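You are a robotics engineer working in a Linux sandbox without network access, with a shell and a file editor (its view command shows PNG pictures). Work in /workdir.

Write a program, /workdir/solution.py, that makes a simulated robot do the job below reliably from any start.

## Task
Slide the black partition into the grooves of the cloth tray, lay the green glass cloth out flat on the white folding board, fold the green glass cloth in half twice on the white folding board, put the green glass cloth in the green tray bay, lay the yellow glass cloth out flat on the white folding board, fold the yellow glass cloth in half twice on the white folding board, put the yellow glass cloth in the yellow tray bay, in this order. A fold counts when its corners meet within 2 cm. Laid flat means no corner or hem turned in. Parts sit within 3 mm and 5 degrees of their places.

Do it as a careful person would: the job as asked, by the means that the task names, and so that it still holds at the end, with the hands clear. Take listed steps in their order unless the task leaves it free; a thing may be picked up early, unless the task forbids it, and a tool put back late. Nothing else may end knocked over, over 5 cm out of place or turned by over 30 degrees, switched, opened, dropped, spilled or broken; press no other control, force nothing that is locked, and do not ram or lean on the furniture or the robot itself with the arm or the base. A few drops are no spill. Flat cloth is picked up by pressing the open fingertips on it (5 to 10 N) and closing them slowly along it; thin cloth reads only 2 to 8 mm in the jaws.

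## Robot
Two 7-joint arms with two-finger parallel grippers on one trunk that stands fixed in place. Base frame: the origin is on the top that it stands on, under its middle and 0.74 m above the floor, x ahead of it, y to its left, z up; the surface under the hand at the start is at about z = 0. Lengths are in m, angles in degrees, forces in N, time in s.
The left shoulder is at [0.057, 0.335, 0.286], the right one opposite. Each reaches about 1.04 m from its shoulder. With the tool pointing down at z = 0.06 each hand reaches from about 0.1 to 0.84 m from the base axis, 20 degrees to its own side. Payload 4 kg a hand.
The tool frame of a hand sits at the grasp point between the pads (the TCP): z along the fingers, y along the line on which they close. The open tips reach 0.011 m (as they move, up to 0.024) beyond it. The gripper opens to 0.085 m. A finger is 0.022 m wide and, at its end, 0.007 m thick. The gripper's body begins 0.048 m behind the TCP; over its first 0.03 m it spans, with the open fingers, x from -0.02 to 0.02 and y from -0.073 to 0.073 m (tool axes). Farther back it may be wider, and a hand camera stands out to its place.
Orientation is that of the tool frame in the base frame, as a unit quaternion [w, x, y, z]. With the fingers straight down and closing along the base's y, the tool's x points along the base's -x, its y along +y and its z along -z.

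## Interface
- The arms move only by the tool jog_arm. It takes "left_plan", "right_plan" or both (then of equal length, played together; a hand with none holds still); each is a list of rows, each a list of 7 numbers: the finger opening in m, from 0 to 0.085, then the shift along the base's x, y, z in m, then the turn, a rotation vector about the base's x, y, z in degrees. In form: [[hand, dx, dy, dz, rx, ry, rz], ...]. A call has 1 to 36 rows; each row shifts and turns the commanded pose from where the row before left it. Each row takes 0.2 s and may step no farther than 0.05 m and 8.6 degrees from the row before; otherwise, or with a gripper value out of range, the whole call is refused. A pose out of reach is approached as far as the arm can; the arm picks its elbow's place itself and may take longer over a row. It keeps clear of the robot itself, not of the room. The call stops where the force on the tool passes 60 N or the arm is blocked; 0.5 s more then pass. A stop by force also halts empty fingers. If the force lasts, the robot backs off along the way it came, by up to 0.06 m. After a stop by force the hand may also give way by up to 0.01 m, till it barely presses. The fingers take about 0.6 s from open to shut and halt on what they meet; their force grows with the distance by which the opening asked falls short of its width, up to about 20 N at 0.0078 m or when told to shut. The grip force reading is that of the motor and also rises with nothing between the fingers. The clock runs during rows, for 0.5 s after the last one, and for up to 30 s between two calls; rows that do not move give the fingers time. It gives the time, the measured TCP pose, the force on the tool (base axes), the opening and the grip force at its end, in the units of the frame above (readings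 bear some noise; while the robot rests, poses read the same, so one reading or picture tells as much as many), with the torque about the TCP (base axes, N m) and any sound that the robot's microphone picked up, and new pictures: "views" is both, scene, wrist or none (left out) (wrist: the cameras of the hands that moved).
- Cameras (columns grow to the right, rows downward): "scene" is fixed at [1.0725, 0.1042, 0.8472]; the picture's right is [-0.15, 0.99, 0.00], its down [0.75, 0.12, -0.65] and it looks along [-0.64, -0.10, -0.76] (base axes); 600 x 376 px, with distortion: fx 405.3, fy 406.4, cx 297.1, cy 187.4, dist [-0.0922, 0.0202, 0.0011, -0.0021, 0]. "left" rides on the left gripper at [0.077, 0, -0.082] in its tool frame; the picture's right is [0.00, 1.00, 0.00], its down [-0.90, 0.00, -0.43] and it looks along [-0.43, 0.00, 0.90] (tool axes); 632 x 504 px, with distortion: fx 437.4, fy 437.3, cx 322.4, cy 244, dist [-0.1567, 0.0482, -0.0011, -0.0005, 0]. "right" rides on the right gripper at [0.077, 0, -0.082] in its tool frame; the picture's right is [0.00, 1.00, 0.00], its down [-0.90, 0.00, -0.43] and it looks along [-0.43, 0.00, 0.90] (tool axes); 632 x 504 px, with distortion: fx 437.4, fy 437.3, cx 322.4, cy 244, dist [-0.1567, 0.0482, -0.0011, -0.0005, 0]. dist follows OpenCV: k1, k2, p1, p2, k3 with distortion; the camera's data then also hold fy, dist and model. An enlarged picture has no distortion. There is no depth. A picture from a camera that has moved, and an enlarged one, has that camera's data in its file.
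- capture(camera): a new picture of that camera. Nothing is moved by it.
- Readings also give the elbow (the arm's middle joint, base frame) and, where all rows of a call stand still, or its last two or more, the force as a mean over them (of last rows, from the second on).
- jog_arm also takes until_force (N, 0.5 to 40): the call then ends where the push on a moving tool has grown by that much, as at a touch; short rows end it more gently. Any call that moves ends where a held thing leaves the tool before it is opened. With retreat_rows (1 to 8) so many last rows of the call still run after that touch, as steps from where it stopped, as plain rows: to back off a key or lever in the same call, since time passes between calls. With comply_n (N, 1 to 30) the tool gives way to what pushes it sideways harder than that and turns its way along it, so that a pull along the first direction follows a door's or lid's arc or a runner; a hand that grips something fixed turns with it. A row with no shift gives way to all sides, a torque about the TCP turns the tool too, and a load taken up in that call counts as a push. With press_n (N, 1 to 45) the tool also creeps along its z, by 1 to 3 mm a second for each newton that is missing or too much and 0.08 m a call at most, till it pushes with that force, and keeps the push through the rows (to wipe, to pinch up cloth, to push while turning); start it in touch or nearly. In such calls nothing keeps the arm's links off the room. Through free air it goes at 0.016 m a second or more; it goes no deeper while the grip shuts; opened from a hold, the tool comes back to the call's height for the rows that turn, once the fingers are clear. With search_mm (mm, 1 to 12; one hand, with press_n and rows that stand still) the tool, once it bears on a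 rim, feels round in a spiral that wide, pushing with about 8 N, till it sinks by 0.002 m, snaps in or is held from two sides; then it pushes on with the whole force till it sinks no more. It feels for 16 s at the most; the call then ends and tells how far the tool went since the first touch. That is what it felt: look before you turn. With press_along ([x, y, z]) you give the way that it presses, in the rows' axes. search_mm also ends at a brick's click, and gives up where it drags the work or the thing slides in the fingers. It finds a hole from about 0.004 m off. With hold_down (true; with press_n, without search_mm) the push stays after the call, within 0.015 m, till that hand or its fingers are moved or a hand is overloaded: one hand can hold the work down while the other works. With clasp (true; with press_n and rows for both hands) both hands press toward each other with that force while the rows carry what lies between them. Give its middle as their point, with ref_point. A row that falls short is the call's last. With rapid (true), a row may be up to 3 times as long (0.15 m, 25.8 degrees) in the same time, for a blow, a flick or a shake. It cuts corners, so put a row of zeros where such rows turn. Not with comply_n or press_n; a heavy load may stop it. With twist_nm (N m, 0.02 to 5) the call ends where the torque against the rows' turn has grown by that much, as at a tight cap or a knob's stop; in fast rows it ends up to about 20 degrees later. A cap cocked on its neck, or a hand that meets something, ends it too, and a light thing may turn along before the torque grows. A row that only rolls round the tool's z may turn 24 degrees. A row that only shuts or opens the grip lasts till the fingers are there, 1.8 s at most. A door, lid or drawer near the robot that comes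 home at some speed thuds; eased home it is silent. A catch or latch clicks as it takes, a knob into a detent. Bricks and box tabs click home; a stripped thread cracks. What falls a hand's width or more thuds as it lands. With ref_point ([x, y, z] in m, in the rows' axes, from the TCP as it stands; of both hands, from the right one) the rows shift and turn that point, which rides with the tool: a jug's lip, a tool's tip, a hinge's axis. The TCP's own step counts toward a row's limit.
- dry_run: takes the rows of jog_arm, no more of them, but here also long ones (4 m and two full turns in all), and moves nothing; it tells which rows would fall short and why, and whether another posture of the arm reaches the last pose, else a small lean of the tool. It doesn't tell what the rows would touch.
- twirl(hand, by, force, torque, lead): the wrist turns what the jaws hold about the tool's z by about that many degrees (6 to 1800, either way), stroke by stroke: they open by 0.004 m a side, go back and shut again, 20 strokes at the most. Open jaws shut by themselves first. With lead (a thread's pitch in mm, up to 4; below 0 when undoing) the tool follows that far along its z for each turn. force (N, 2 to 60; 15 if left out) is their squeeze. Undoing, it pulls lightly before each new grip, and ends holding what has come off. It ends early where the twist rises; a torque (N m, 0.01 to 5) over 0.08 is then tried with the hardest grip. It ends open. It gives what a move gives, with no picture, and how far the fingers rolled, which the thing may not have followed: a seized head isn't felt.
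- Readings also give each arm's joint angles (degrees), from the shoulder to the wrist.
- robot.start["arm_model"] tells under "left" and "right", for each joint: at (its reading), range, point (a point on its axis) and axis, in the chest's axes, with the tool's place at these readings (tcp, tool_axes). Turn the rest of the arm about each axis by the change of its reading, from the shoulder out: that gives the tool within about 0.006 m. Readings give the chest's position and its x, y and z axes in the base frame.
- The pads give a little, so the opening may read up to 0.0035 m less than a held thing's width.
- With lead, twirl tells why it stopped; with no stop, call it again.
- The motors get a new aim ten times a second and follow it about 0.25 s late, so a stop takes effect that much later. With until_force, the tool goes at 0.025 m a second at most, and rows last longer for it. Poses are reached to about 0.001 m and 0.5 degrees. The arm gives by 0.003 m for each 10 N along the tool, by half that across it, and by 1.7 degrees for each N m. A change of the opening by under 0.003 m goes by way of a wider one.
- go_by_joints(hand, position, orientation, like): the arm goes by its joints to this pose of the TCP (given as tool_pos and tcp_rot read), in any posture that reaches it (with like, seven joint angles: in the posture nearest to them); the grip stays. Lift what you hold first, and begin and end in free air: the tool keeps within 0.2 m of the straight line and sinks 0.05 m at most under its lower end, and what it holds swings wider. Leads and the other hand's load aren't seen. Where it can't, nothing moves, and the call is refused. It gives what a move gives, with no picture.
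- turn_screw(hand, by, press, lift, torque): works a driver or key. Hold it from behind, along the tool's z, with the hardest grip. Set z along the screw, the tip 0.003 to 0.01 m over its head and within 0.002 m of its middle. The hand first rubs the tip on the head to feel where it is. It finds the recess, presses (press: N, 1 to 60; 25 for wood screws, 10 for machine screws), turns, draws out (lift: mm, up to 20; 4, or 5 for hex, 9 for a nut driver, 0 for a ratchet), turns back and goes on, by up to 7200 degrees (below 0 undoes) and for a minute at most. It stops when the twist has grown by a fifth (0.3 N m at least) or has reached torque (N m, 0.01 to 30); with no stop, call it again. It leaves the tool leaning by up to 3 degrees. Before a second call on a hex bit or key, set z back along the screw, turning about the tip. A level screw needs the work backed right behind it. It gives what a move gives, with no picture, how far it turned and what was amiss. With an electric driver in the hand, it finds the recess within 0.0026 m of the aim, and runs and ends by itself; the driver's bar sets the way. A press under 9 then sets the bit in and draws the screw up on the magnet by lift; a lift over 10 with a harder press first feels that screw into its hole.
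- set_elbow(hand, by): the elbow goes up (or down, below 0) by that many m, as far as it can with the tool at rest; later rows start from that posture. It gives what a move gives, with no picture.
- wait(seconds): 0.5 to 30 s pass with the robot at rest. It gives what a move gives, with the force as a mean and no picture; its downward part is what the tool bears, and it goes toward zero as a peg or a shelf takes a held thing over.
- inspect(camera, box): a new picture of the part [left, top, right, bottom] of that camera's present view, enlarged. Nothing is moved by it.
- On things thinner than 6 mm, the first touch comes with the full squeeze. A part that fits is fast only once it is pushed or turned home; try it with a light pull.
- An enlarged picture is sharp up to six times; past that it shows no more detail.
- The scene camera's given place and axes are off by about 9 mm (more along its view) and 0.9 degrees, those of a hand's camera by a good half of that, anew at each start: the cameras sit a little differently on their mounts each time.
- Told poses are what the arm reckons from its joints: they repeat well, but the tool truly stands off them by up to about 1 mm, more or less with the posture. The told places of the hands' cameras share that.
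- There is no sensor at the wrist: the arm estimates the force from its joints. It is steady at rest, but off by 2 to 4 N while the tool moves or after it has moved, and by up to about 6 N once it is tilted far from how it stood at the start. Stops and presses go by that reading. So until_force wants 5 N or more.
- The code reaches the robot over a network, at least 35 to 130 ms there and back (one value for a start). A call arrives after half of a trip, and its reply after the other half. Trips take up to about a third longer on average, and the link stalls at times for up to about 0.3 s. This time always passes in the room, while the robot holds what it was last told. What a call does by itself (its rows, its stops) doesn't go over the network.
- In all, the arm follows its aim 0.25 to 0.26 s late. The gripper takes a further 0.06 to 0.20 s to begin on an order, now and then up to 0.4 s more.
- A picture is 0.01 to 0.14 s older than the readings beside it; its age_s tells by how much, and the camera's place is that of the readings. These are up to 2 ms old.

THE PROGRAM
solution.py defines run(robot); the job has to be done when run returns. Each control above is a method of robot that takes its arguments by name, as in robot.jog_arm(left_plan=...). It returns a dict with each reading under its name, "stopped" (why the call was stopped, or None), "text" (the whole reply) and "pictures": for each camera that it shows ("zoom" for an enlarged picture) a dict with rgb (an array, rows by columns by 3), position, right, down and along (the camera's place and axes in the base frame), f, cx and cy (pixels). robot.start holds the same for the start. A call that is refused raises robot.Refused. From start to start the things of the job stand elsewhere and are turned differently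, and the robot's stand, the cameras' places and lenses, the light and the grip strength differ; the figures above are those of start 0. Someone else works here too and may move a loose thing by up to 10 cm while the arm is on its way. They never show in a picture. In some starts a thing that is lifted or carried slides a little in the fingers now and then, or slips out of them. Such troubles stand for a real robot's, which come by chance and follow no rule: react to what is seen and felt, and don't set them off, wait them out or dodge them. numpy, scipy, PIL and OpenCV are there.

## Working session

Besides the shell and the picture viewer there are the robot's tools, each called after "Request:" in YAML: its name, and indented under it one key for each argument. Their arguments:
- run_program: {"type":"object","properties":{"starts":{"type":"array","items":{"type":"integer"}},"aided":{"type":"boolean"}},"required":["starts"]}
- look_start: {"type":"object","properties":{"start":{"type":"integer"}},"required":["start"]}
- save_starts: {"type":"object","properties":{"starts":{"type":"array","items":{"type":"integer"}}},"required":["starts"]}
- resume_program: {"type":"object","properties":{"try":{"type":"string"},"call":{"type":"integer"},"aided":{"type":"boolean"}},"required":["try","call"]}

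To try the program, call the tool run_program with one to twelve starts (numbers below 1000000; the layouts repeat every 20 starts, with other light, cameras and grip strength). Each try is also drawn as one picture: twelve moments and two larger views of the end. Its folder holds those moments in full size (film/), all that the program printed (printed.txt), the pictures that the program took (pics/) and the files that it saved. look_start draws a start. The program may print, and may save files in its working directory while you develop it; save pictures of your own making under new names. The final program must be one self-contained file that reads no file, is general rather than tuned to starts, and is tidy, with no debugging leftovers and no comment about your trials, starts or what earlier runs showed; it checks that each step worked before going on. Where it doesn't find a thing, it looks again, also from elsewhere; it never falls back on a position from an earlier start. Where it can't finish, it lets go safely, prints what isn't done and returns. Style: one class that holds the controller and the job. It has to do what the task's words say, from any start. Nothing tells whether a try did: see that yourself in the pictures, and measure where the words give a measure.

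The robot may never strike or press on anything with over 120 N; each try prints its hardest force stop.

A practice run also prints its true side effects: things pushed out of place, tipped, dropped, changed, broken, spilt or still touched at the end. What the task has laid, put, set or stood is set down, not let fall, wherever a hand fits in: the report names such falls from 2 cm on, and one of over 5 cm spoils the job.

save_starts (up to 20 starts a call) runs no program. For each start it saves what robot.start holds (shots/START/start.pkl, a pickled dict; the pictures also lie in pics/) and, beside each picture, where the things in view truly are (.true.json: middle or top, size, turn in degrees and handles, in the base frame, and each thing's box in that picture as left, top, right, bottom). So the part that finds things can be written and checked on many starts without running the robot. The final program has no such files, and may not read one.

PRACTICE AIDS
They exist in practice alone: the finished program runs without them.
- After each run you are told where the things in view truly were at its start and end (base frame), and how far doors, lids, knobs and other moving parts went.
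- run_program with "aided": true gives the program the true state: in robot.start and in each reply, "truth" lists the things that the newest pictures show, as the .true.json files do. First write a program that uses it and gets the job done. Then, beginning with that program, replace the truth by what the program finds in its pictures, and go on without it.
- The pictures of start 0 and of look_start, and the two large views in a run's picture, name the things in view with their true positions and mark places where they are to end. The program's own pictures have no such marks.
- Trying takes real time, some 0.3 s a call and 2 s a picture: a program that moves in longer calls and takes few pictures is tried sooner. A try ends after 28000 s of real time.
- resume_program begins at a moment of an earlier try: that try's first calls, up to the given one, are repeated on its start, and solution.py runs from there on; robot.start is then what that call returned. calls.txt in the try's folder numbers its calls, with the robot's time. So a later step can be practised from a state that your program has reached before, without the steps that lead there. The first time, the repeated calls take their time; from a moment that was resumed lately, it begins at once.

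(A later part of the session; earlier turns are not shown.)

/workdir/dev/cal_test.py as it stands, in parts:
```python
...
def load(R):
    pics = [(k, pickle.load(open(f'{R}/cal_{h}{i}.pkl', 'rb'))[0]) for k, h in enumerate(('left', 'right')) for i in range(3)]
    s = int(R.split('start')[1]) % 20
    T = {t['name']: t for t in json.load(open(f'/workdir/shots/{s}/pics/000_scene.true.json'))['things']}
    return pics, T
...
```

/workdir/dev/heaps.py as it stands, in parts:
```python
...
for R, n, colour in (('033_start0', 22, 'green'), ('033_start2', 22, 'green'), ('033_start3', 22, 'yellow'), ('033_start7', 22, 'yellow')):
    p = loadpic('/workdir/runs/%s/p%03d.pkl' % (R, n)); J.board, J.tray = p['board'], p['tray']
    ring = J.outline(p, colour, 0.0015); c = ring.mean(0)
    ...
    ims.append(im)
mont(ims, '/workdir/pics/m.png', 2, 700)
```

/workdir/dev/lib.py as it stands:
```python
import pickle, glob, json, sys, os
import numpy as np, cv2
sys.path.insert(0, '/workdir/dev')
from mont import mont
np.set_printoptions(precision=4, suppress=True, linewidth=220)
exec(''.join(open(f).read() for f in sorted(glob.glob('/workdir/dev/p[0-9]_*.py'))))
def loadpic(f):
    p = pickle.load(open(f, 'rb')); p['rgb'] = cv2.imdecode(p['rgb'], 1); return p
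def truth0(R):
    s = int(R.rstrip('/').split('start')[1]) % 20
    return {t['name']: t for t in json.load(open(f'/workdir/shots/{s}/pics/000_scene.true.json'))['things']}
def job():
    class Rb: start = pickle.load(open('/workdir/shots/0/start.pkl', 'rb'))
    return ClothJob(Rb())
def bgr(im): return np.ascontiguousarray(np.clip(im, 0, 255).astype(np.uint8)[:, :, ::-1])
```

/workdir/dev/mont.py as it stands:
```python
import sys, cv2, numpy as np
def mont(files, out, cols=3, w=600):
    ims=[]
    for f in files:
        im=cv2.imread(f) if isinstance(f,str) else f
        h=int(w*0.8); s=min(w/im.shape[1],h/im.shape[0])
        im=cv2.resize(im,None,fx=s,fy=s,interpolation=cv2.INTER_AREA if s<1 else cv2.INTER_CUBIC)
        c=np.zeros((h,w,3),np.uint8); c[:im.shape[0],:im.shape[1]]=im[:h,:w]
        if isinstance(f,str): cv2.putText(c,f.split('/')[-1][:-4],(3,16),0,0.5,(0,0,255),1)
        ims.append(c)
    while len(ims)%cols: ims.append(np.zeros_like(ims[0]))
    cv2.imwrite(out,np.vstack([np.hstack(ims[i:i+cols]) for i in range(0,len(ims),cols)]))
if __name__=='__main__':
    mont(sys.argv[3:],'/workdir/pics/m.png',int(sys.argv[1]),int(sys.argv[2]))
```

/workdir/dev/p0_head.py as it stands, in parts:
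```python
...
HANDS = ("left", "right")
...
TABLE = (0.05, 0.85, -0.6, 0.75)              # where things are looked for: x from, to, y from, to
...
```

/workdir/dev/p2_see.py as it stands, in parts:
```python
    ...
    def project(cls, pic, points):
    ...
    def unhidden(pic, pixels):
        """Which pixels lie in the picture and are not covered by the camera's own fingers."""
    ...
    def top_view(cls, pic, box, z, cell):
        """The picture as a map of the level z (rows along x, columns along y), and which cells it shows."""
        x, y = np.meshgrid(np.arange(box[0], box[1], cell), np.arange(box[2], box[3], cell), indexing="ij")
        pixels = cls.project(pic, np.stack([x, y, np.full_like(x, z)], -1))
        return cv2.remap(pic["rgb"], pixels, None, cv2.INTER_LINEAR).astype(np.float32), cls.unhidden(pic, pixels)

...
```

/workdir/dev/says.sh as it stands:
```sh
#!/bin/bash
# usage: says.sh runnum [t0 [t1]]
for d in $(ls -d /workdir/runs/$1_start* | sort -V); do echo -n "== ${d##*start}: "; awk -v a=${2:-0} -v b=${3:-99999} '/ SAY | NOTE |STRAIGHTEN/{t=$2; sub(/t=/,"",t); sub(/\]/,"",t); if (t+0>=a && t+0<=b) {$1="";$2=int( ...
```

```bash
cd /workdir/dev; ./says.sh 034 | cut -c1-1500; ls /workdir/runs | tail -12
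```

```text
== 0:  49 calib True board [ 0.8 -0.6] tray [ 0.5 -0.6] edge 0.213; 56 plate [0.3207 0.1295 0.0415] standing 0.87 [0.32, 0.13, 0.03]; 84 plate [ 0.571 0.3158 -90.1968] tilt 7 0.63 [0.504, 0.104, 0.007]; 95 partition False [0.504, 0.104, 0.007]; 128 NOTE ['left : row 12 (row 12: the arm would meet the other arm; short by 0.059 m and 3.0 degrees)']; 129 NOTE ['left : row 1 (row 1: the arm would meet the other arm; short by 0.026 m and 1.0 degrees)']; 129 STRAIGHTEN go_by_joints right; 133 NOTE ['left : row 2 (row 2: the arm would meet the other arm; short by 0.062 m and 3.0 degrees)']; 134 NOTE ['left : row 1 (row 1: the arm would meet the other arm; short by 0.04 m and 2.0 degrees)']; 143 NOTE ['left : row 14 (row 14: the arm would meet the other arm; short by 0.057 m and 3.0 degrees)', 'stopped in row 15 (right hand): the arm was blocked (hand on the; 145 NOTE ['left : row 3 (row 3: the arm would meet the other arm; short by 0.009 m and 0.0 degrees)', 'stopped in row 4 (right hand): the arm was blocked (hand on the ot; 145 STRAIGHTEN go_by_joints right; 148 NOTE ['stopped in row 3 (right hand): the arm was blocked (hand on the other arm)']; 150 NOTE ['stopped in row 3 (right hand): the arm was blocked (hand on the other arm)']; 150 STRAIGHTEN set_elbow right; 151 ERROR RuntimeError('the partition was not found');
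== 1:  46 calib True board [ 0.8 -0.2] tray [ 0.9 -0.2] edge 0.213; 54 plate [ 0.3206 0.1296 -0.0727] standing 0.85 [0.32, 0.13, 0.03]; 80 plate [ 0.6133 0.3145 -89.7117] tilt 15 0.7 [0.605, 0.11, 0.007]; 89 partition False [0.605, 0.11, 0.007]; 113 NOTE ['left : row 2 (row 2: the arm would meet the other arm; short by 0.019 m and 1.0 degrees)']; 114 NOTE ['left : row 1 (row 1: the arm would meet the other arm; short by 0.027 m and 2.0 degrees)']; 123 plate [ 0.5898 0.0357 31.7554] tilt 2 0.95 [0.589, 0.036, 0.007]; 172 slid True 0.0848; 179 partition False [0.518, 0.118, 0.007]; 184 STRAIGHTEN go_by_joints left; 194 NOTE ['left : row 2 (row 2: the arm would meet the other arm; short by 0.003 m and 0.0 degrees)']; 194 NOTE ['left : row 1 (row 1: the arm would meet the other arm; short by 0.04 m and 4.0 degrees)']; 203 plate [ 0.5186 0.1183 -14.601 ] tilt 1 1.0 [0.518, 0.118, 0.007]; 250 slid True 0.0027; 257 partition True [0.391, 0.286, 0.039]; 260 trail left 90; 263 at True; 276 open 270; 280 at True; 295 at True; 295 lay 185 -90; 309 STRAIGHTEN go_by_joints left; 313 trail left 270; 318 at True; 331 open 90; 334 at True; 346 STRAIGHTEN go_by_joints right; 353 NOTE ['right : row 9 (row 9: the arm would meet the other arm; short by 0.006 m and 0.0 degrees)']; 354 at True; 354 lay 5 -90; 367 trail right 90; 371 at True; 384 open -270; 387 at True; 401 at True; 401 lay 90 -185; 416 STRAIGHTEN go_by_joints right; 420 trail right 270; 420 CAP;
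== 2:  53 calib True board [-0.9 -0.9] tray [-0.8 -0.1] edge 0.214; 61 plate [0.319 0.1298 0.0799] standing 0.85 [0.32, 0.13, 0.03]; 81 plate [ 0.4508 0.1131 29.5482] tilt 1 1.0 [0.452, 0.114, 0.007]; 84 STRAIGHTEN go_by_joints left; 130 slid True 0.0027; 138 partition True [0.52, 0.416, 0.034]; 140 fold1; 144 at True; 157 fold2; 161 at True; 176 side 1; 179 at True; 193 STRAIGHTEN go_by_joints left; 197 side -1; 201 NOTE ['left : row 8 (row 8: the arm would meet the other arm; short by 0.034 m and 4.0 degrees)']; 202 NOTE ['left : row 1 (row 1: the arm would meet the other arm; short by 0.026 m and 1.0 degrees)']; 202 at False; 215 END;
== 3:  45 calib True board [-0.8 -0.6] tray [-0.3 -0.5] edge 0.213; 53 plate [ 0.3193 0.1293 -0.0219] standing 0.83 [0.32, 0.13, 0.03]; 79 slid True 0.0027; 86 partition True [0.52, 0.415, 0.034]; 89 trail left 90; 93 at True; 106 open 270; 111 at True; 127 at True; 127 lay 185 -90; 140 STRAIGHTEN go_by_joints left; 143 trail left 270; 148 at True; 161 open 90; 165 at True; 181 at True; 181 lay 5 -90; 194 STRAIGHTEN go_by_joints right; 198 trail right 90; 201 at True; 214 open -270; 217 at True; 231 at True; 231 lay 90 -185; 245 STRAIGHTEN go_by_joints right; 249 trail right 270; 254 at True; 267 open -90; 270 at True; 280 STRAIGHTEN go_by_joints left; 286 at True; 286 lay 90 -4; 299 END;
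== 4:  48 calib True board [-0.5 -0.3] tray [-0.6 -0. ] edge 0.214; 55 plate [ 0.3195 0.1302 -0.1265] standing 0.85 [0.32, 0.13, 0.03]; 81 slid True 0.0028; 88 partition True [0.52, 0.415, 0.034]; 91 fold1; 95 at True; 106 fold2; 110 at True; 124 STRAIGHTEN go_by_joints left; 128 side 1; 131 at True; 145 side -1; 148 NOTE ['left : row 8 (row 8: the arm would meet the other arm; short by 0.048 m and 5.0 degrees)']; 150 NOTE ['left : row 1 (row 1: the arm would meet the other arm; short by 0.018 m and 1.0 degrees)']; 150 at False; 163 END;
== 5:  48 calib True board [-0.6 0.5] tray [-0. 0.2] edge 0.213; 56 plate [ 0.22 0.18 -0.0963] standing 0.84 [0.22, 0.18, 0.03]; 77 STRAIGHTEN go_by_joints left; 88 plate [ 0.4888 0.1726 77.9637] tilt 1 1.0 [0.488, 0.173, 0.007]; 134 slid True 0.0026; 141 partition True [0.42, 0.465, 0.034]; 144 trail left 90; 147 at True; 159 open 270; 164 at True; 184 at True; 184 lay 185 -90; 199 trail left 270; 203 at True; 215 open 90; 220 at True; 231 STRAIGHTEN go_by_joints right; 239 at True; 239 lay 5 -90; 252 trail right 90; 256 at True; 269 open -270; 272 at True; 285 at True; 285 lay 90 -185; 299 STRAIGHTEN go_by_joints right; 303 trail right 270; 308 at True; 321 open -90; 324 at True; 335 STRAIGHTEN go_by_joints left; 342 at True; 342 lay 90 -5; 354 END;
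== 10:  42 calib True board [-0.3 -0.5] tray [-0.5 -0.9] edge 0.214; 50 plate [ 0.2693 0.1292 -0.0499] standing 0.85 [0.27, 0.13, 0.03]; 62 NOTE ['stopped in row 7 (left hand): the held thing left the tool']; 62 partition False [0.388, 0.129, 0.007]; 70 plate [0.3878 0.1285 2.2153] tilt 1 1.0 [0.388, 0.129, 0.007]; 113 slid True 0.0027; 120 partition True [0.47, 0.414, 0.034]; 122 fold1; 125 at True; 139 STRAIGHTEN go_by_joints left; 143 fold2; 147 at True; 159 NOTE ['left : row 23 (row 23: joint 4, 5 at its end (1 is at the shoulder); short by 0.013 m and 0.0 degrees)']; 163 side 1; 167 at True; 169 NOTE ['left : row 8 (row 8: joint 5, 7 at its end (1 is at the shoulder); short by 0.006 m and 8.0 degrees)']; 174 NOTE ['left : row 21 (row 21: joint 5, 7 at its end (1 is at the shoulder); short by 0.013 m and 1.0 degrees)']; 177 side -1; 180 NOTE ['left : row 7 (row 7: joint 5, 7 at its end (1 is at the shoulder); short by 0.051 m and 6.0 degrees)']; 191 at True; 195 NOTE ['left : row 9 (row 9: joint 6, 7 at its end (1 is at the shoulder); short by 0.008 m and 2.0 degrees)']; 196 NOTE ['left : row 1 (row 1: joint 6, 7 at its end (1 is at the shoulder); short by 0.026 m and 0.0 degrees)']; 197 NOTE ['left : row 3 (row 3: joint 6, 7 at its end (1 is at the shoulder); short by 0.046 m and 1.0 degrees)']; 198 NOTE ['left : row 1 (row 1: joint 6, 7 at its end (1 is at the shoulder); short by 0.011 m and 1.0 degrees)']; 198 STRAIGHTEN go_by_joints left; 208 STRAIGHTEN go_by_joints r
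== 11:  49 calib True board [-0.3 -0.5] tray [-0.1 -0.4] edge 0.188; 60 NOTE ['left : row 15 (row 15: the arm would meet the other arm; short by 0.041 m and 2.0 degrees)', 'stopped in row 16 (right hand): the arm was blocked (hand on the ; 62 NOTE ['stopped in row 4 (right hand): the arm was blocked (hand on the other arm)']; 62 STRAIGHTEN set_elbow right; 64 NOTE ['stopped in row 4 (right hand): the arm was blocked (hand on the other arm)']; 65 NOTE ['stopped in row 4 (right hand): the arm was blocked (hand on the other arm)']; 65 STRAIGHTEN set_elbow right; 73 plate [ 0.3193 0.1798 -0.0724] standing 0.85 [0.32, 0.18, 0.03]; 98 slid True 0.0027; 105 partition True [0.52, 0.468, 0.034]; 107 trail left 90; 110 at True; 122 open 270; 126 at True; 141 at True; 141 lay 185 -90; 154 STRAIGHTEN go_by_joints left; 158 trail left 270; 162 at True; 174 open 90; 178 at True; 193 at True; 193 lay 5 -90; 205 trail right 90; 208 at True; 221 open -270; 224 at True; 238 at True; 238 lay 90 -185; 252 STRAIGHTEN go_by_joints right; 255 trail right 270; 260 at True; 273 open -90; 276 at True; 286 STRAIGHTEN go_by_joints left; 292 at True; 292 lay 90 -5; 305 END;
== 14:  45 calib True board [1.2 0.1] tray [1.1 0.1] edge 0.213; 53 plate [ 0.3209 0.1801 -0.2324] standing 0.87 [0.32, 0.18, 0.03]; 78 slid True 0.0029; 85 partition True [0.521, 0.464, 0.034]; 88 fold1; 92 at True; 105 fold2; 109 at True; 124 side 1; 128 at True; 142 side -1; 144 NOTE ['left : row 8 (row 8: the arm would meet the other arm; short by 0.027 m and 3.0 degrees)']; 147 NOTE ['left : row 1 (row 1: the arm would meet the other arm; short by 0.016 m and 0.0 degrees)']; 147 at False; 161 END;
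033_start7
033_start8
033_start9
034_start0
034_start1
034_start10
034_start11
034_start14
034_start2
034_start3
034_start4
034_start5
```

```bash
cd /workdir/runs; grep -n "other arm" -B4 -A2 034_start11/log.txt | cut -c1-330 | head -40; echo ----; grep -n "STRAIGHTEN" -B2 -A3 034_start10/log.txt | cut -c1-330 | head -90
```

```text
35-[90 t=53.1]   jog 8 {'rapid': True} ('l', [0.375, 0.154, 0.278, 179.656, -0.116, -0.343], 'F', [-0.7, -0.7, -2.4], 'o', 0.0853, 'j7', -28.8, 'el', [0.12, 0.3, 0.7])
36-[91 t=53.1]   pic 17 left
37-[95 t=56.3]   jog 7 {'rapid': True} ('l', [0.361, 0.421, 0.26, 90.162, 0.244, -0.405], 'F', [0.3, -0.3, -1.5], 'o', 0.0853, 'j7', 99.8, 'el', [0.08, 0.38, 0.7])
38-[97 t=56.3]   pic 18 scene
39:[103 t=60.4] NOTE ['left hand out of reach, approached as far as the arm can: row 15 (row 15: the arm would meet the other arm; short by 0.041 m and 2.0 degrees)', 'stopped in row 16 (right hand): the arm was blocked (hand on the other arm); the commanded pose is now the measured one']
40-[103 t=60.4]   jog 17 {'rapid': True} ('l', [0.297, -0.498, 0.192, 89.276, 12.526, -51.398], 'F', [-4.6, 0.5, -3.5], 'o', 0.0853, 'j7', -8.2, 'el', [0.2, 0.02, 0.53])
41:[105 t=62.1] NOTE ['stopped in row 4 (right hand): the arm was blocked (hand on the other arm); the commanded pose is now the measured one']
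42-[105 t=62.1]   jog 4 {} ('l', [0.337, -0.552, 0.192, 92.457, 19.26, -50.58], 'F', [-2.9, -3.6, -3.8], 'o', 0.0853, 'j7', -8.8, 'el', [0.19, -0.02, 0.47])
43-[107 t=62.1] STRAIGHTEN set_elbow right
44-[109 t=63.0]   pic 19 left
45:[111 t=64.3] NOTE ['stopped in row 4 (right hand): the arm was blocked (hand on the other arm); the commanded pose is now the measured one']
46-[111 t=64.3]   jog 4 {'rapid': True} ('r', [0.342, -0.529, 0.277, -76.185, -4.075, -12.272], 'F', [-0.7, -2.4, -0.5], 'o', 0.0853, 'j7', 123.2, 'el', [0.1, -0.35, 0.7]) ('l', [0.297, -0.507, 0.213, 94.341, 13.333, -45.657], 'F', [2.4, 4.5, 1.9], 'o', 0.0853, 'j7', -6.7, 'el', [0.2, 0.01, 0.52])
47:[113 t=65.7] NOTE ['stopped in row 4 (right hand): the arm was blocked (hand on the other arm); the commanded pose is now the measured one']
48-[113 t=65.7]   jog 6 {} ('r', [0.336, -0.536, 0.284, -79.375, -4.457, -13.462], 'F', [0.2, -1.2, -0.9], 'o', 0.0853, 'j7', 119.9, 'el', [0.09, -0.35, 0.71]) ('l', [0.273, -0.517, 0.219, 94.132, 10.753, -44.093], 'F', [-4.5, -2.7, -4.0], 'o', 0.0853, 'j7', -4.3, 'el', [0.19, 0.0, 0.51])
49-[114 t=65.7] STRAIGHTEN set_elbow right
----
110-[252 t=135.3]   jog 23 {} ('l', [0.425, 0.229, 0.034, 90.0, 29.92, 0.082], 'F', [-0.9, -0.4, 0.3], 'o', 0.0, 'j7', -33.7, 'el', [0.45, 0.49, 0.33]) ('r', [0.422, -0.021, 0.034, -90.336, 29.999, 0.076], 'F', [-1.3, 1.2, -0.3], 'o', 0.0, 'j7', -52.4, 'el', [0.28, -0.14, 0.59])
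111-[259 t=139.7]   jog 8 {'rapid': True} ('l', [0.357, 0.421, 0.26, 90.0, 0.405, -0.243], 'F', [-0.4, 0.1, 1.7], 'o', 0.0, 'j7', 33.7, 'el', [0.19, 0.68, 0.49]) ('r', [0.361, -0.419, 0.26, -90.162, 0.324, -0.163], 'F', [-2.0, 1.6, -1.4], 'o', 0.0, 'j7', 102.6, 'el', [0.08, -0.36, 0.71])
112:[266 t=139.7] STRAIGHTEN go_by_joints left
113-[266 t=143.8] SAY fold2
114-[273 t=147.7]   jog 11 {'rapid': True} ('l', [0.54, 0.104, 0.064, 180.116, -16.439, 0.098], 'F', [0.1, -0.3, -0.1], 'o', 0.0, 'j7', -10.5, 'el', [0.36, 0.16, 0.52]) ('r', [0.431, 0.105, 0.066, -179.537, 16.097, 0.295], 'F', [-0.8, 1.2, -0.1], 'o', 0.0, 'j7', -39.8, 'el', [0.14, -0.03, 0.56])
115-[273 t=147.7] SAY at True
--
145-[355 t=198.4] NOTE ['left hand out of reach, approached as far as the arm can: row 1 (row 1: joint 6, 7 at its end (1 is at the shoulder); short by 0.011 m and 1.0 degrees)']
146-[355 t=198.4]   jog 7 {} ('l', [0.417, 0.22, 0.265, 93.81, 0.664, -0.464], 'F', [0.6, 0.4, 1.0], 'o', 0.0, 'j7', 175.5, 'el', [0.42, 0.5, 0.42]) ('r', [0.494, -0.225, 0.267, -132.82, 2.055, 1.023], 'F', [-1.5, 0.8, -0.2], 'o', 0.0, 'j7', 44.6, 'el', [0.19, -0.25, 0.68])
147:[367 t=198.4] STRAIGHTEN go_by_joints left
148:[373 t=208.3] STRAIGHTEN go_by_joints right
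149-[373 t=213.1] SAY END
```

```bash
cd /workdir/runs; for s in 10 14; do echo == $s; grep -n "SAY fold1" -B12 -A22 034_start$s/log.txt | grep -v "pic \|fit " | sed "s/'F', \[[^]]*\], //g; s/'o', [0-9.]*, //g" | cut -c1-260; done
```

```text
== 10
94-[221 t=118.9]   jog 10 {'rapid': True} ('l', [0.532, 0.444, 0.178, 180.229, -0.343, -0.459], 'j7', 1.4, 'el', [0.26, 0.45, 0.64])
96-[224 t=120.3]   jog 4 {'rapid': True} ('l', [0.487, 0.384, 0.178, 179.542, -0.115, 0.0], 'j7', -5.0, 'el', [0.23, 0.42, 0.66])
99-[225 t=120.3] SAY partition True [0.47, 0.414, 0.034]
100-[228 t=122.6]   jog 6 {'rapid': True} ('l', [0.36, 0.42, 0.26, 90.162, 0.406, -0.405], 'j7', 60.1, 'el', [0.09, 0.58, 0.62])
105-[233 t=122.6] TAG empty 31
106:[233 t=122.6] SAY fold1
107-[237 t=125.8]   jog 10 {'rapid': True} ('l', [0.484, 0.23, 0.064, 90.324, -0.243, 0.08], 'j7', 26.7, 'el', [0.37, 0.47, 0.54]) ('r', [0.484, -0.021, 0.064, -90.162, 0.0, 0.162], 'j7', 22.7, 'el', [0.39, -0.27, 0.54])
108-[237 t=125.8] SAY at True
109-[241 t=128.1]   jog 9 {} ('l', [0.585, 0.23, 0.19, 90.324, -0.325, 0.161], 'j7', 45.7, 'el', [0.37, 0.45, 0.55]) ('r', [0.585, -0.021, 0.189, -90.324, -0.162, 0.0], 'j7', 39.7, 'el', [0.39, -0.26, 0.54])
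110-[252 t=135.3]   jog 23 {} ('l', [0.425, 0.229, 0.034, 90.0, 29.92, 0.082], 'j7', -33.7, 'el', [0.45, 0.49, 0.33]) ('r', [0.422, -0.021, 0.034, -90.336, 29.999, 0.076], 'j7', -52.4, 'el', [0.28, -0.14, 0.59])
111-[259 t=139.7]   jog 8 {'rapid': True} ('l', [0.357, 0.421, 0.26, 90.0, 0.405, -0.243], 'j7', 33.7, 'el', [0.19, 0.68, 0.49]) ('r', [0.361, -0.419, 0.26, -90.162, 0.324, -0.163], 'j7', 102.6, 'el', [0.08, -0.36, 0.71])
112-[266 t=139.7] STRAIGHTEN go_by_joints left
113-[266 t=143.8] SAY fold2
114-[273 t=147.7]   jog 11 {'rapid': True} ('l', [0.54, 0.104, 0.064, 180.116, -16.439, 0.098], 'j7', -10.5, 'el', [0.36, 0.16, 0.52]) ('r', [0.431, 0.105, 0.066, -179.537, 16.097, 0.295], 'j7', -39.8, 'el', [0.14, -0.03, 0.56])
115-[273 t=147.7] SAY at True
117-[275 t=147.7] TAG fold2 32
118-[282 t=152.7]   jog 18 {} ('l', [0.585, 0.16, 0.192, 270.736, 0.019, -15.687], 'j7', -76.0, 'el', [0.3, 0.2, 0.61]) ('r', [0.584, 0.049, 0.192, -89.264, 0.06, 15.928], 'j7', 65.9, 'el', [0.33, -0.19, 0.58])
120-[284 t=152.7] TAG fold2 33
121-[292 t=159.0] NOTE ['left hand out of reach, approached as far as the arm can: row 23 (row 23: joint 4, 5 at its end (1 is at the shoulder); short by 0.013 m and 0.0 degrees)']
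122-[292 t=159.0]   jog 23 {} ('l', [0.437, 0.159, 0.036, -89.323, 29.676, -16.094], 'j7', 63.5, 'el', [0.32, 0.24, 0.61]) ('r', [0.423, 0.05, 0.035, -89.067, 30.229, 16.126], 'j7', 55.4, 'el', [0.18, -0.07, 0.59])
124-[293 t=159.0] TAG fold2 34
125-[300 t=163.6]   jog 17 {'rapid': True} ('l', [0.36, 0.42, 0.262, 90.162, 0.324, 0.0], 'j7', -81.6, 'el', [0.07, 0.38, 0.7]) ('r', [0.359, -0.421, 0.26, -89.838, 0.0, 0.0], 'j7', 114.1, 'el', [0.1, -0.31, 0.71])
126-[300 t=163.6] SAY side 1
127-[305 t=167.1]   jog 13 {'rapid': True} ('l', [0.591, 0.211, 0.063, 134.972, -0.405, -0.08], 'j7', -167.7, 'el', [0.38, 0.35, 0.56]) ('r', [0.379, 0.211, 0.063, -135.333, 0.044, -0.106], 'j7', 5.9, 'el', [0.16, 0.02, 0.49])
128-[305 t=167.1] SAY at True
== 14
67-[171 t=84.2]   jog 10 {'rapid': True} ('l', [0.582, 0.495, 0.178, 179.885, 0.229, -0.0], 'j7', 13.3, 'el', [0.3, 0.44, 0.61])
69-[174 t=85.7]   jog 4 {'rapid': True} ('l', [0.538, 0.435, 0.178, 179.771, -0.344, 0.115], 'j7', 7.8, 'el', [0.27, 0.4, 0.64])
72-[175 t=85.7] SAY partition True [0.521, 0.464, 0.034]
73-[178 t=88.1]   jog 7 {'rapid': True} ('l', [0.36, 0.419, 0.261, 89.919, 0.0, 0.162], 'j7', 90.4, 'el', [0.07, 0.42, 0.7])
78-[182 t=88.1] TAG empty 28
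79:[182 t=88.1] SAY fold1
80-[187 t=92.2]   jog 11 {'rapid': True} ('l', [0.536, 0.282, 0.063, 90.405, 0.081, -0.081], 'j7', 49.1, 'el', [0.35, 0.45, 0.57]) ('r', [0.535, 0.029, 0.064, -90.0, 0.081, -0.081], 'j7', 48.6, 'el', [0.34, -0.15, 0.54])
81-[187 t=92.2] SAY at True
82-[192 t=94.6]   jog 9 {} ('l', [0.637, 0.282, 0.19, 90.486, -0.081, -0.081], 'j7', 62.6, 'el', [0.36, 0.43, 0.56]) ('r', [0.636, 0.028, 0.19, -89.838, 1.7, 1.056], 'j7', 56.1, 'el', [0.37, -0.16, 0.51])
83-[201 t=100.1]   jog 23 {} ('l', [0.474, 0.282, 0.033, 90.419, 29.9, -0.3], 'j7', 33.4, 'el', [0.29, 0.13, 0.57]) ('r', [0.473, 0.029, 0.034, -89.832, 30.077, -0.038], 'j7', 11.4, 'el', [0.16, -0.03, 0.57])
84-[211 t=105.9]   jog 9 {'rapid': True} ('l', [0.36, 0.42, 0.26, 89.838, 0.243, -0.081], 'j7', 95.0, 'el', [0.07, 0.4, 0.7]) ('r', [0.36, -0.419, 0.26, -90.0, -0.243, 0.081], 'j7', 109.9, 'el', [0.09, -0.33, 0.7])
85-[211 t=105.9] SAY fold2
86-[217 t=109.7]   jog 12 {'rapid': True} ('l', [0.592, 0.155, 0.064, 180.231, -16.438, -0.148], 'j7', -14.8, 'el', [0.41, 0.24, 0.5]) ('r', [0.483, 0.154, 0.065, -180.231, 15.741, -0.262], 'j7', -29.5, 'el', [0.14, 0.03, 0.49])
87-[217 t=109.7] SAY at True
89-[218 t=109.7] TAG fold2 29
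90-[225 t=113.5]   jog 16 {} ('l', [0.637, 0.21, 0.192, 269.345, -0.009, -15.859], 'j7', -80.9, 'el', [0.34, 0.28, 0.6]) ('r', [0.635, 0.1, 0.192, -91.229, 0.75, 16.825], 'j7', 67.1, 'el', [0.35, -0.12, 0.51])
92-[227 t=113.5] TAG fold2 30
93-[236 t=119.0]   jog 23 {} ('l', [0.475, 0.21, 0.036, 269.154, 29.474, -16.0], 'j7', -58.2, 'el', [0.36, 0.47, 0.55]) ('r', [0.473, 0.101, 0.036, -91.017, 30.236, 16.012], 'j7', 73.8, 'el', [0.2, -0.06, 0.57])
95-[237 t=119.0] TAG fold2 31
96-[245 t=124.2]   jog 17 {'rapid': True} ('l', [0.36, 0.419, 0.26, 90.081, -0.162, -0.0], 'j7', 101.0, 'el', [0.08, 0.37, 0.7]) ('r', [0.36, -0.418, 0.26, -90.0, -0.081, -0.243], 'j7', 115.3, 'el', [0.1, -0.3, 0.7])
97-[245 t=124.2] SAY side 1
98-[253 t=128.7]   jog 13 {'rapid': True} ('l', [0.642, 0.261, 0.064, 135.078, 0.044, 0.106], 'j7', 26.7, 'el', [0.39, 0.35, 0.54]) ('r', [0.43, 0.261, 0.064, -135.227, 0.15, -0.062], 'j7', 1.2, 'el', [0.21, 0.04, 0.41])
99-[253 t=128.7] SAY at True
100-[260 t=132.8]   jog 18 {} ('l', [0.636, 0.261, 0.286, 225.178, 0.106, 0.044], 'j7', -51.6, 'el', [0.32, 0.3, 0.61]) ('r', [0.632, 0.046, 0.285, -45.249, 8.995, 6.072], 'j7', 112.8, 'el', [0.3, -0.11, 0.56])
101-[271 t=139.2]   jog 25 {} ('l', [0.458, 0.262, 0.056, 225.028, 0.0, 0.0], 'j7', -55.2, 'el', [0.3, 0.3, 0.63]) ('r', [0.459, 0.049, 0.057, -44.922, 0.405, 0.08], 'j7', 116.3, 'el', [0.22, -0.04, 0.55])
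```

```bash
cd /workdir/runs; ls 034_start10 | head -80; grep -n "go_by_joints" -A1 034_start10/calls.txt | cut -c1-400 | head; cat /workdir/dev/kin.py | head -60
```

```text
calls.txt
film
film.png
log.txt
p001.pkl
p002.pkl
p003.pkl
p004.pkl
p005.pkl
p006.pkl
p007.pkl
p008.pkl
p009.pkl
p010.pkl
p011.pkl
p012.pkl
p013.pkl
p014.pkl
p015.pkl
p016.pkl
p017.pkl
p018.pkl
p019.pkl
p020.pkl
p021.pkl
p022.pkl
p023.pkl
p024.pkl
p025.pkl
p026.pkl
p027.pkl
p028.pkl
p029.pkl
p030.pkl
p031.pkl
p032.pkl
p033.pkl
p034.pkl
pics
printed.txt
solution.py
90:90 143.8 s go_by_joints
91-91 147.7 s jog_arm
--
109:109 208.3 s go_by_joints
110:110 213.1 s go_by_joints
import pickle, numpy as np
from scipy.spatial.transform import Rotation as Rot
d=pickle.load(open('/workdir/shots/0/start.pkl','rb'))
for h in ('left','right'):
    m=d['arm_model'][h]; P=np.array(m['point']); A=np.array(m['axis'])
    print(h,'upper',np.linalg.norm(P[3]-P[1]),'fore',np.linalg.norm(P[5]-P[3]),'hand',np.linalg.norm(np.array(m['tcp'])-P[5]))
```

```bash
cd /workdir/dev; grep -n "pic \|SAY" ../runs/034_start0/log.txt | sed -n 14,40p | cut -c1-150;  grep -n "pic \|SAY" ../runs/034_start1/log.txt | sed -n 14,32p | cut -c1-150
cat > t.py <<'E'
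from lib import *
J = job(); ims = []
for R, n in (('034_start0', 21), ('034_start0', 22), ('034_start1', 21), ('034_start1', 22), ('034_start11', 17), ('034_start11', 18)):
    p = loadpic('/workdir/runs/%s/p%03d.pkl' % (R, n)); im = bgr(p['rgb']); cv2.putText(im, R + ' %d' % n, (5, 25), 0, 0.8, (0, 0, 255), 2); ims.append(im)
mont(ims, '/workdir/pics/m.png', 3, 500)
m = pickle.load(open('/workdir/shots/0/start.pkl','rb'))['arm_model']
for h in HANDS: print(np.array(m[h]['axis']), m[h]['range'], m[h]['at'])
E
python3 t.py
```

```text
27:[56 t=33.8]   pic 14 left
29:[60 t=36.4]   pic 15 left
32:[102 t=49.1]   pic 16 scene
34:[103 t=49.1] SAY calib True board [ 0.8 -0.6] tray [ 0.5 -0.6] edge 0.213
36:[109 t=53.4]   pic 17 left
38:[113 t=55.1]   pic 18 left
40:[116 t=56.7]   pic 19 left
43:[116 t=56.7] SAY plate [0.3207 0.1295 0.0415] standing 0.87 [0.32, 0.13, 0.03]
45:[121 t=59.8]   pic 20 left
54:[144 t=74.1]   pic 21 left
56:[149 t=77.7]   pic 22 scene
58:[155 t=80.9]   pic 23 left
60:[159 t=83.3]   pic 24 left
62:[162 t=84.9]   pic 25 left
65:[163 t=84.9] SAY plate [  0.571    0.3158 -90.1968] tilt 7 0.63 [0.504, 0.104, 0.007]
71:[176 t=95.5] SAY partition False [0.504, 0.104, 0.007]
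79:[196 t=106.4]   pic 26 left
81:[202 t=109.9]   pic 27 scene
83:[205 t=112.3]   pic 28 left
85:[209 t=114.4]   pic 29 left
87:[214 t=116.8]   pic 30 left
89:[218 t=119.6]   pic 31 left
91:[221 t=121.2]   pic 32 left
95:[228 t=124.9]   pic 33 right
101:[241 t=132.0]   pic 34 left
106:[246 t=134.0]   pic 35 left
111:[255 t=139.7]   pic 36 right
27:[54 t=34.8]   pic 14 left
29:[58 t=37.4]   pic 15 left
32:[81 t=46.2]   pic 16 scene
34:[82 t=46.2] SAY calib True board [ 0.8 -0.2] tray [ 0.9 -0.2] edge 0.213
36:[89 t=50.9]   pic 17 left
38:[92 t=52.5]   pic 18 left
40:[96 t=54.1]   pic 19 left
43:[96 t=54.1] SAY plate [ 0.3206  0.1296 -0.0727] standing 0.85 [0.32, 0.13, 0.03]
45:[101 t=57.1]   pic 20 left
54:[126 t=72.5]   pic 21 left
56:[131 t=75.5]   pic 22 scene
58:[136 t=78.6]   pic 23 left
60:[139 t=80.2]   pic 24 left
63:[140 t=80.2] SAY plate [  0.6133   0.3145 -89.7117] tilt 15 0.7 [0.605, 0.11, 0.007]
69:[151 t=89.6] SAY partition False [0.605, 0.11, 0.007]
77:[170 t=101.0]   pic 25 left
79:[175 t=103.8]   pic 26 left
81:[178 t=105.4]   pic 27 left
85:[182 t=107.2]   pic 28 scene
[[ 0.      0.     -1.    ]
 [-0.4781  0.8783  0.    ]
 [ 0.4654  0.2534  0.8481]
 [ 0.4119  0.7861 -0.4609]
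 [ 0.7486 -0.5803 -0.3207]
 [ 0.6129  0.7902  0.0009]
 [ 0.0001  0.001  -1.    ]] [[-175.0, 175.0], [-126.0, 126.0], [-175.0, 175.0], [2.0, 145.0], [-175.0, 175.0], [-117.0, 117.0], [-175.0, 175.0]] [-28.56, 32.0, -60.43, 94.05, 29.17, 71.33, 142.2]
[[ 0.      0.      1.    ]
 [ 0.0829  0.9966  0.    ]
 [-0.3378  0.0281 -0.9408]
 [-0.5533  0.8027  0.2227]
 [-0.759  -0.5959  0.2623]
 [-0.6177  0.7864 -0.0008]
 [-0.0011  0.0001  1.    ]] [[-175.0, 175.0], [-126.0, 126.0], [-175.0, 175.0], [2.0, 145.0], [-175.0, 175.0], [-117.0, 117.0], [-175.0, 175.0]] [-4.76, 19.82, -41.06, 90.41, 13.39, 74.75, 141.82]
```

View /workdir/pics/m.png

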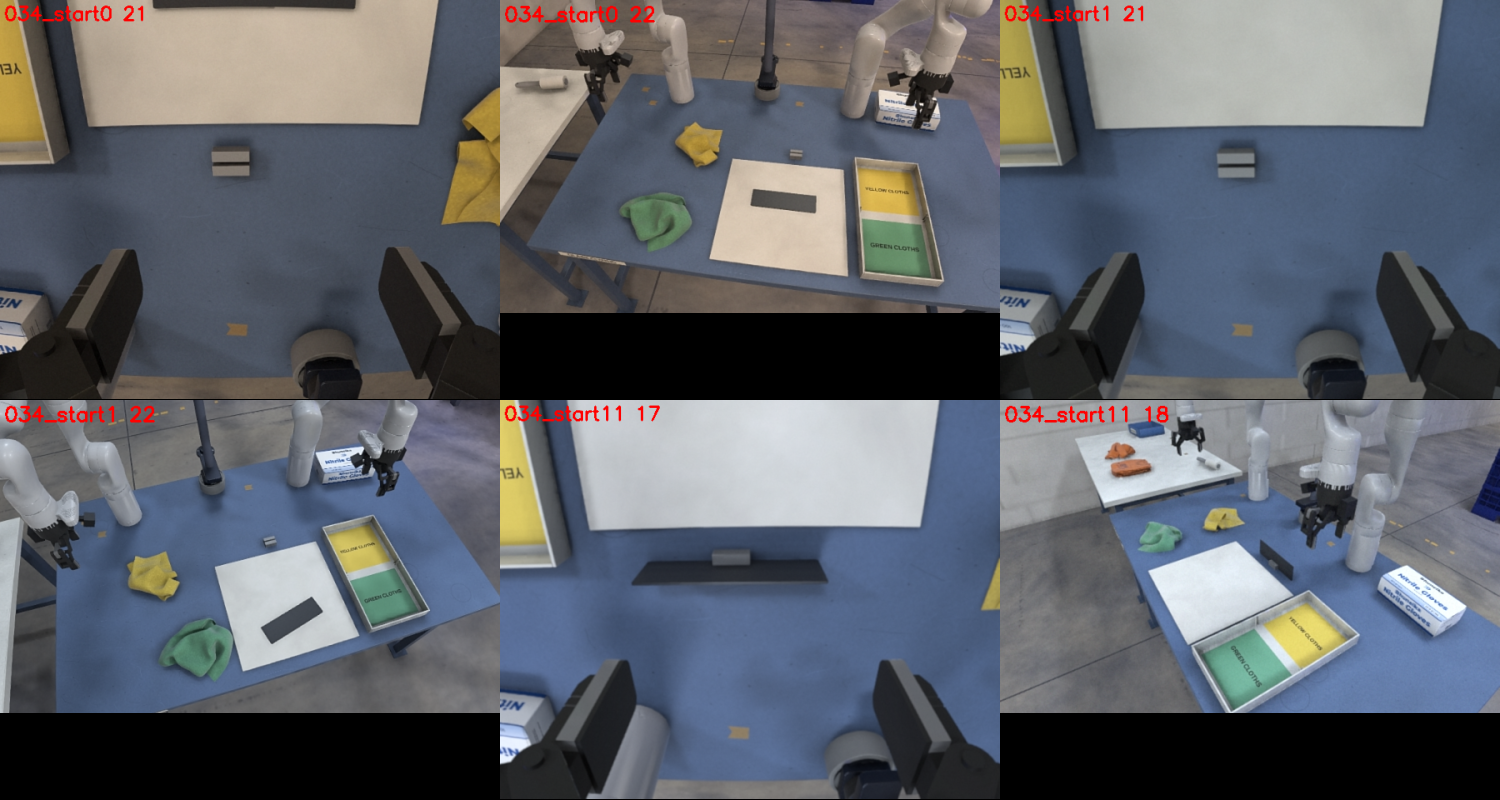

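```bash
cd /workdir/dev; cat > t.py <<'E'
from lib import *
J = job()
def stats(p, centre, name):
    px = J.project(p, np.array(centre) + [[0, y, 0.005] for y in (-0.01, 0.01)])
    if not J.unhidden(p, px).all(): return
    rgb = cv2.GaussianBlur(p['rgb'], (0, 0), 0.7).astype(float)
    c = np.mean([rgb[int(v), int(u)] for u, v in px], 0)
    image, shown = J.top_view(p, TABLE, 0.03, 0.004); red, blue = image[..., 0], image[..., 2]
    table = shown & (blue > 1.2 * red); t = np.median(image[table], 0)
    print(name, p['camera'], c.round(), t.round(), 'rel blue %.2f' % (c[2] / t[2]), 'b/r %.2f table %.2f' % (c[2] / c[0], t[2] / t[0]))
for R in sorted(glob.glob('/workdir/runs/034_start*')):
    for f in sorted(glob.glob(R + '/p0*.pkl'))[15:26]:
        p = loadpic(f)
        t = next((t for t in p['truth'] or [] if t['name'].startswith('partition')), None)
        if t and t['centre'][2] < 0.033 and (p['camera'] == 'scene' or f.endswith('017.pkl')): stats(p, np.array(t['centre']) + ([0, 0.04, 0.01] if t['centre'][2] > 0.02 else [0,0,-0.005]), R[-7:] + f[-9:] + ' z%.3f' % t['centre'][2])
E
python3 t.py
```

```text
_start0/p016.pkl z0.030 scene [64. 63. 66.] [ 77.  85. 100.] rel blue 0.66 b/r 1.04 table 1.30
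_start0/p017.pkl z0.030 left [36. 35. 36.] [72. 79. 92.] rel blue 0.39 b/r 0.99 table 1.28
_start0/p022.pkl z0.007 scene [87. 84. 80.] [ 84.  93. 109.] rel blue 0.74 b/r 0.93 table 1.30
_start1/p016.pkl z0.030 scene [34. 37. 42.] [ 77.  96. 122.] rel blue 0.35 b/r 1.25 table 1.58
_start1/p017.pkl z0.030 left [34. 38. 42.] [ 72.  89. 114.] rel blue 0.36 b/r 1.20 table 1.58
_start1/p022.pkl z0.007 scene [67. 72. 81.] [ 80. 100. 131.] rel blue 0.62 b/r 1.21 table 1.64
start10/p016.pkl z0.030 scene [46. 46. 46.] [ 79.  93. 113.] rel blue 0.41 b/r 1.02 table 1.43
start10/p017.pkl z0.030 left [53. 56. 59.] [ 91. 108. 131.] rel blue 0.45 b/r 1.11 table 1.44
start11/p016.pkl z0.030 scene [ 73.  90. 118.] [ 85. 109. 146.] rel blue 0.81 b/r 1.62 table 1.72
start11/p017.pkl z0.030 left [38. 43. 52.] [ 81. 100. 134.] rel blue 0.38 b/r 1.34 table 1.65
start11/p018.pkl z0.030 scene [46. 51. 58.] [ 85. 109. 146.] rel blue 0.39 b/r 1.26 table 1.72
start14/p016.pkl z0.030 scene [72. 77. 89.] [106. 120. 150.] rel blue 0.59 b/r 1.23 table 1.42
start14/p017.pkl z0.030 left [42. 43. 48.] [ 88. 101. 129.] rel blue 0.38 b/r 1.14 table 1.47
_start2/p016.pkl z0.030 scene [34. 35. 38.] [ 69.  85. 104.] rel blue 0.37 b/r 1.12 table 1.51
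_start2/p017.pkl z0.030 left [38. 40. 46.] [ 74.  89. 112.] rel blue 0.41 b/r 1.20 table 1.51
_start3/p016.pkl z0.030 scene [51. 52. 56.] [ 95. 115. 143.] rel blue 0.39 b/r 1.09 table 1.51
_start3/p017.pkl z0.030 left [54. 54. 58.] [100. 115. 141.] rel blue 0.41 b/r 1.07 table 1.41
_start4/p016.pkl z0.030 scene [54. 50. 52.] [ 98. 109. 137.] rel blue 0.38 b/r 0.98 table 1.40
_start4/p017.pkl z0.030 left [52. 50. 54.] [ 97. 107. 132.] rel blue 0.41 b/r 1.03 table 1.36
_start5/p016.pkl z0.030 scene [48. 45. 44.] [ 92. 102. 121.] rel blue 0.36 b/r 0.92 table 1.32
_start5/p017.pkl z0.030 left [56. 54. 56.] [101. 112. 133.] rel blue 0.42 b/r 1.00 table 1.32
_start5/p022.pkl z0.007 scene [73. 68. 66.] [ 99. 109. 129.] rel blue 0.52 b/r 0.91 table 1.30
```

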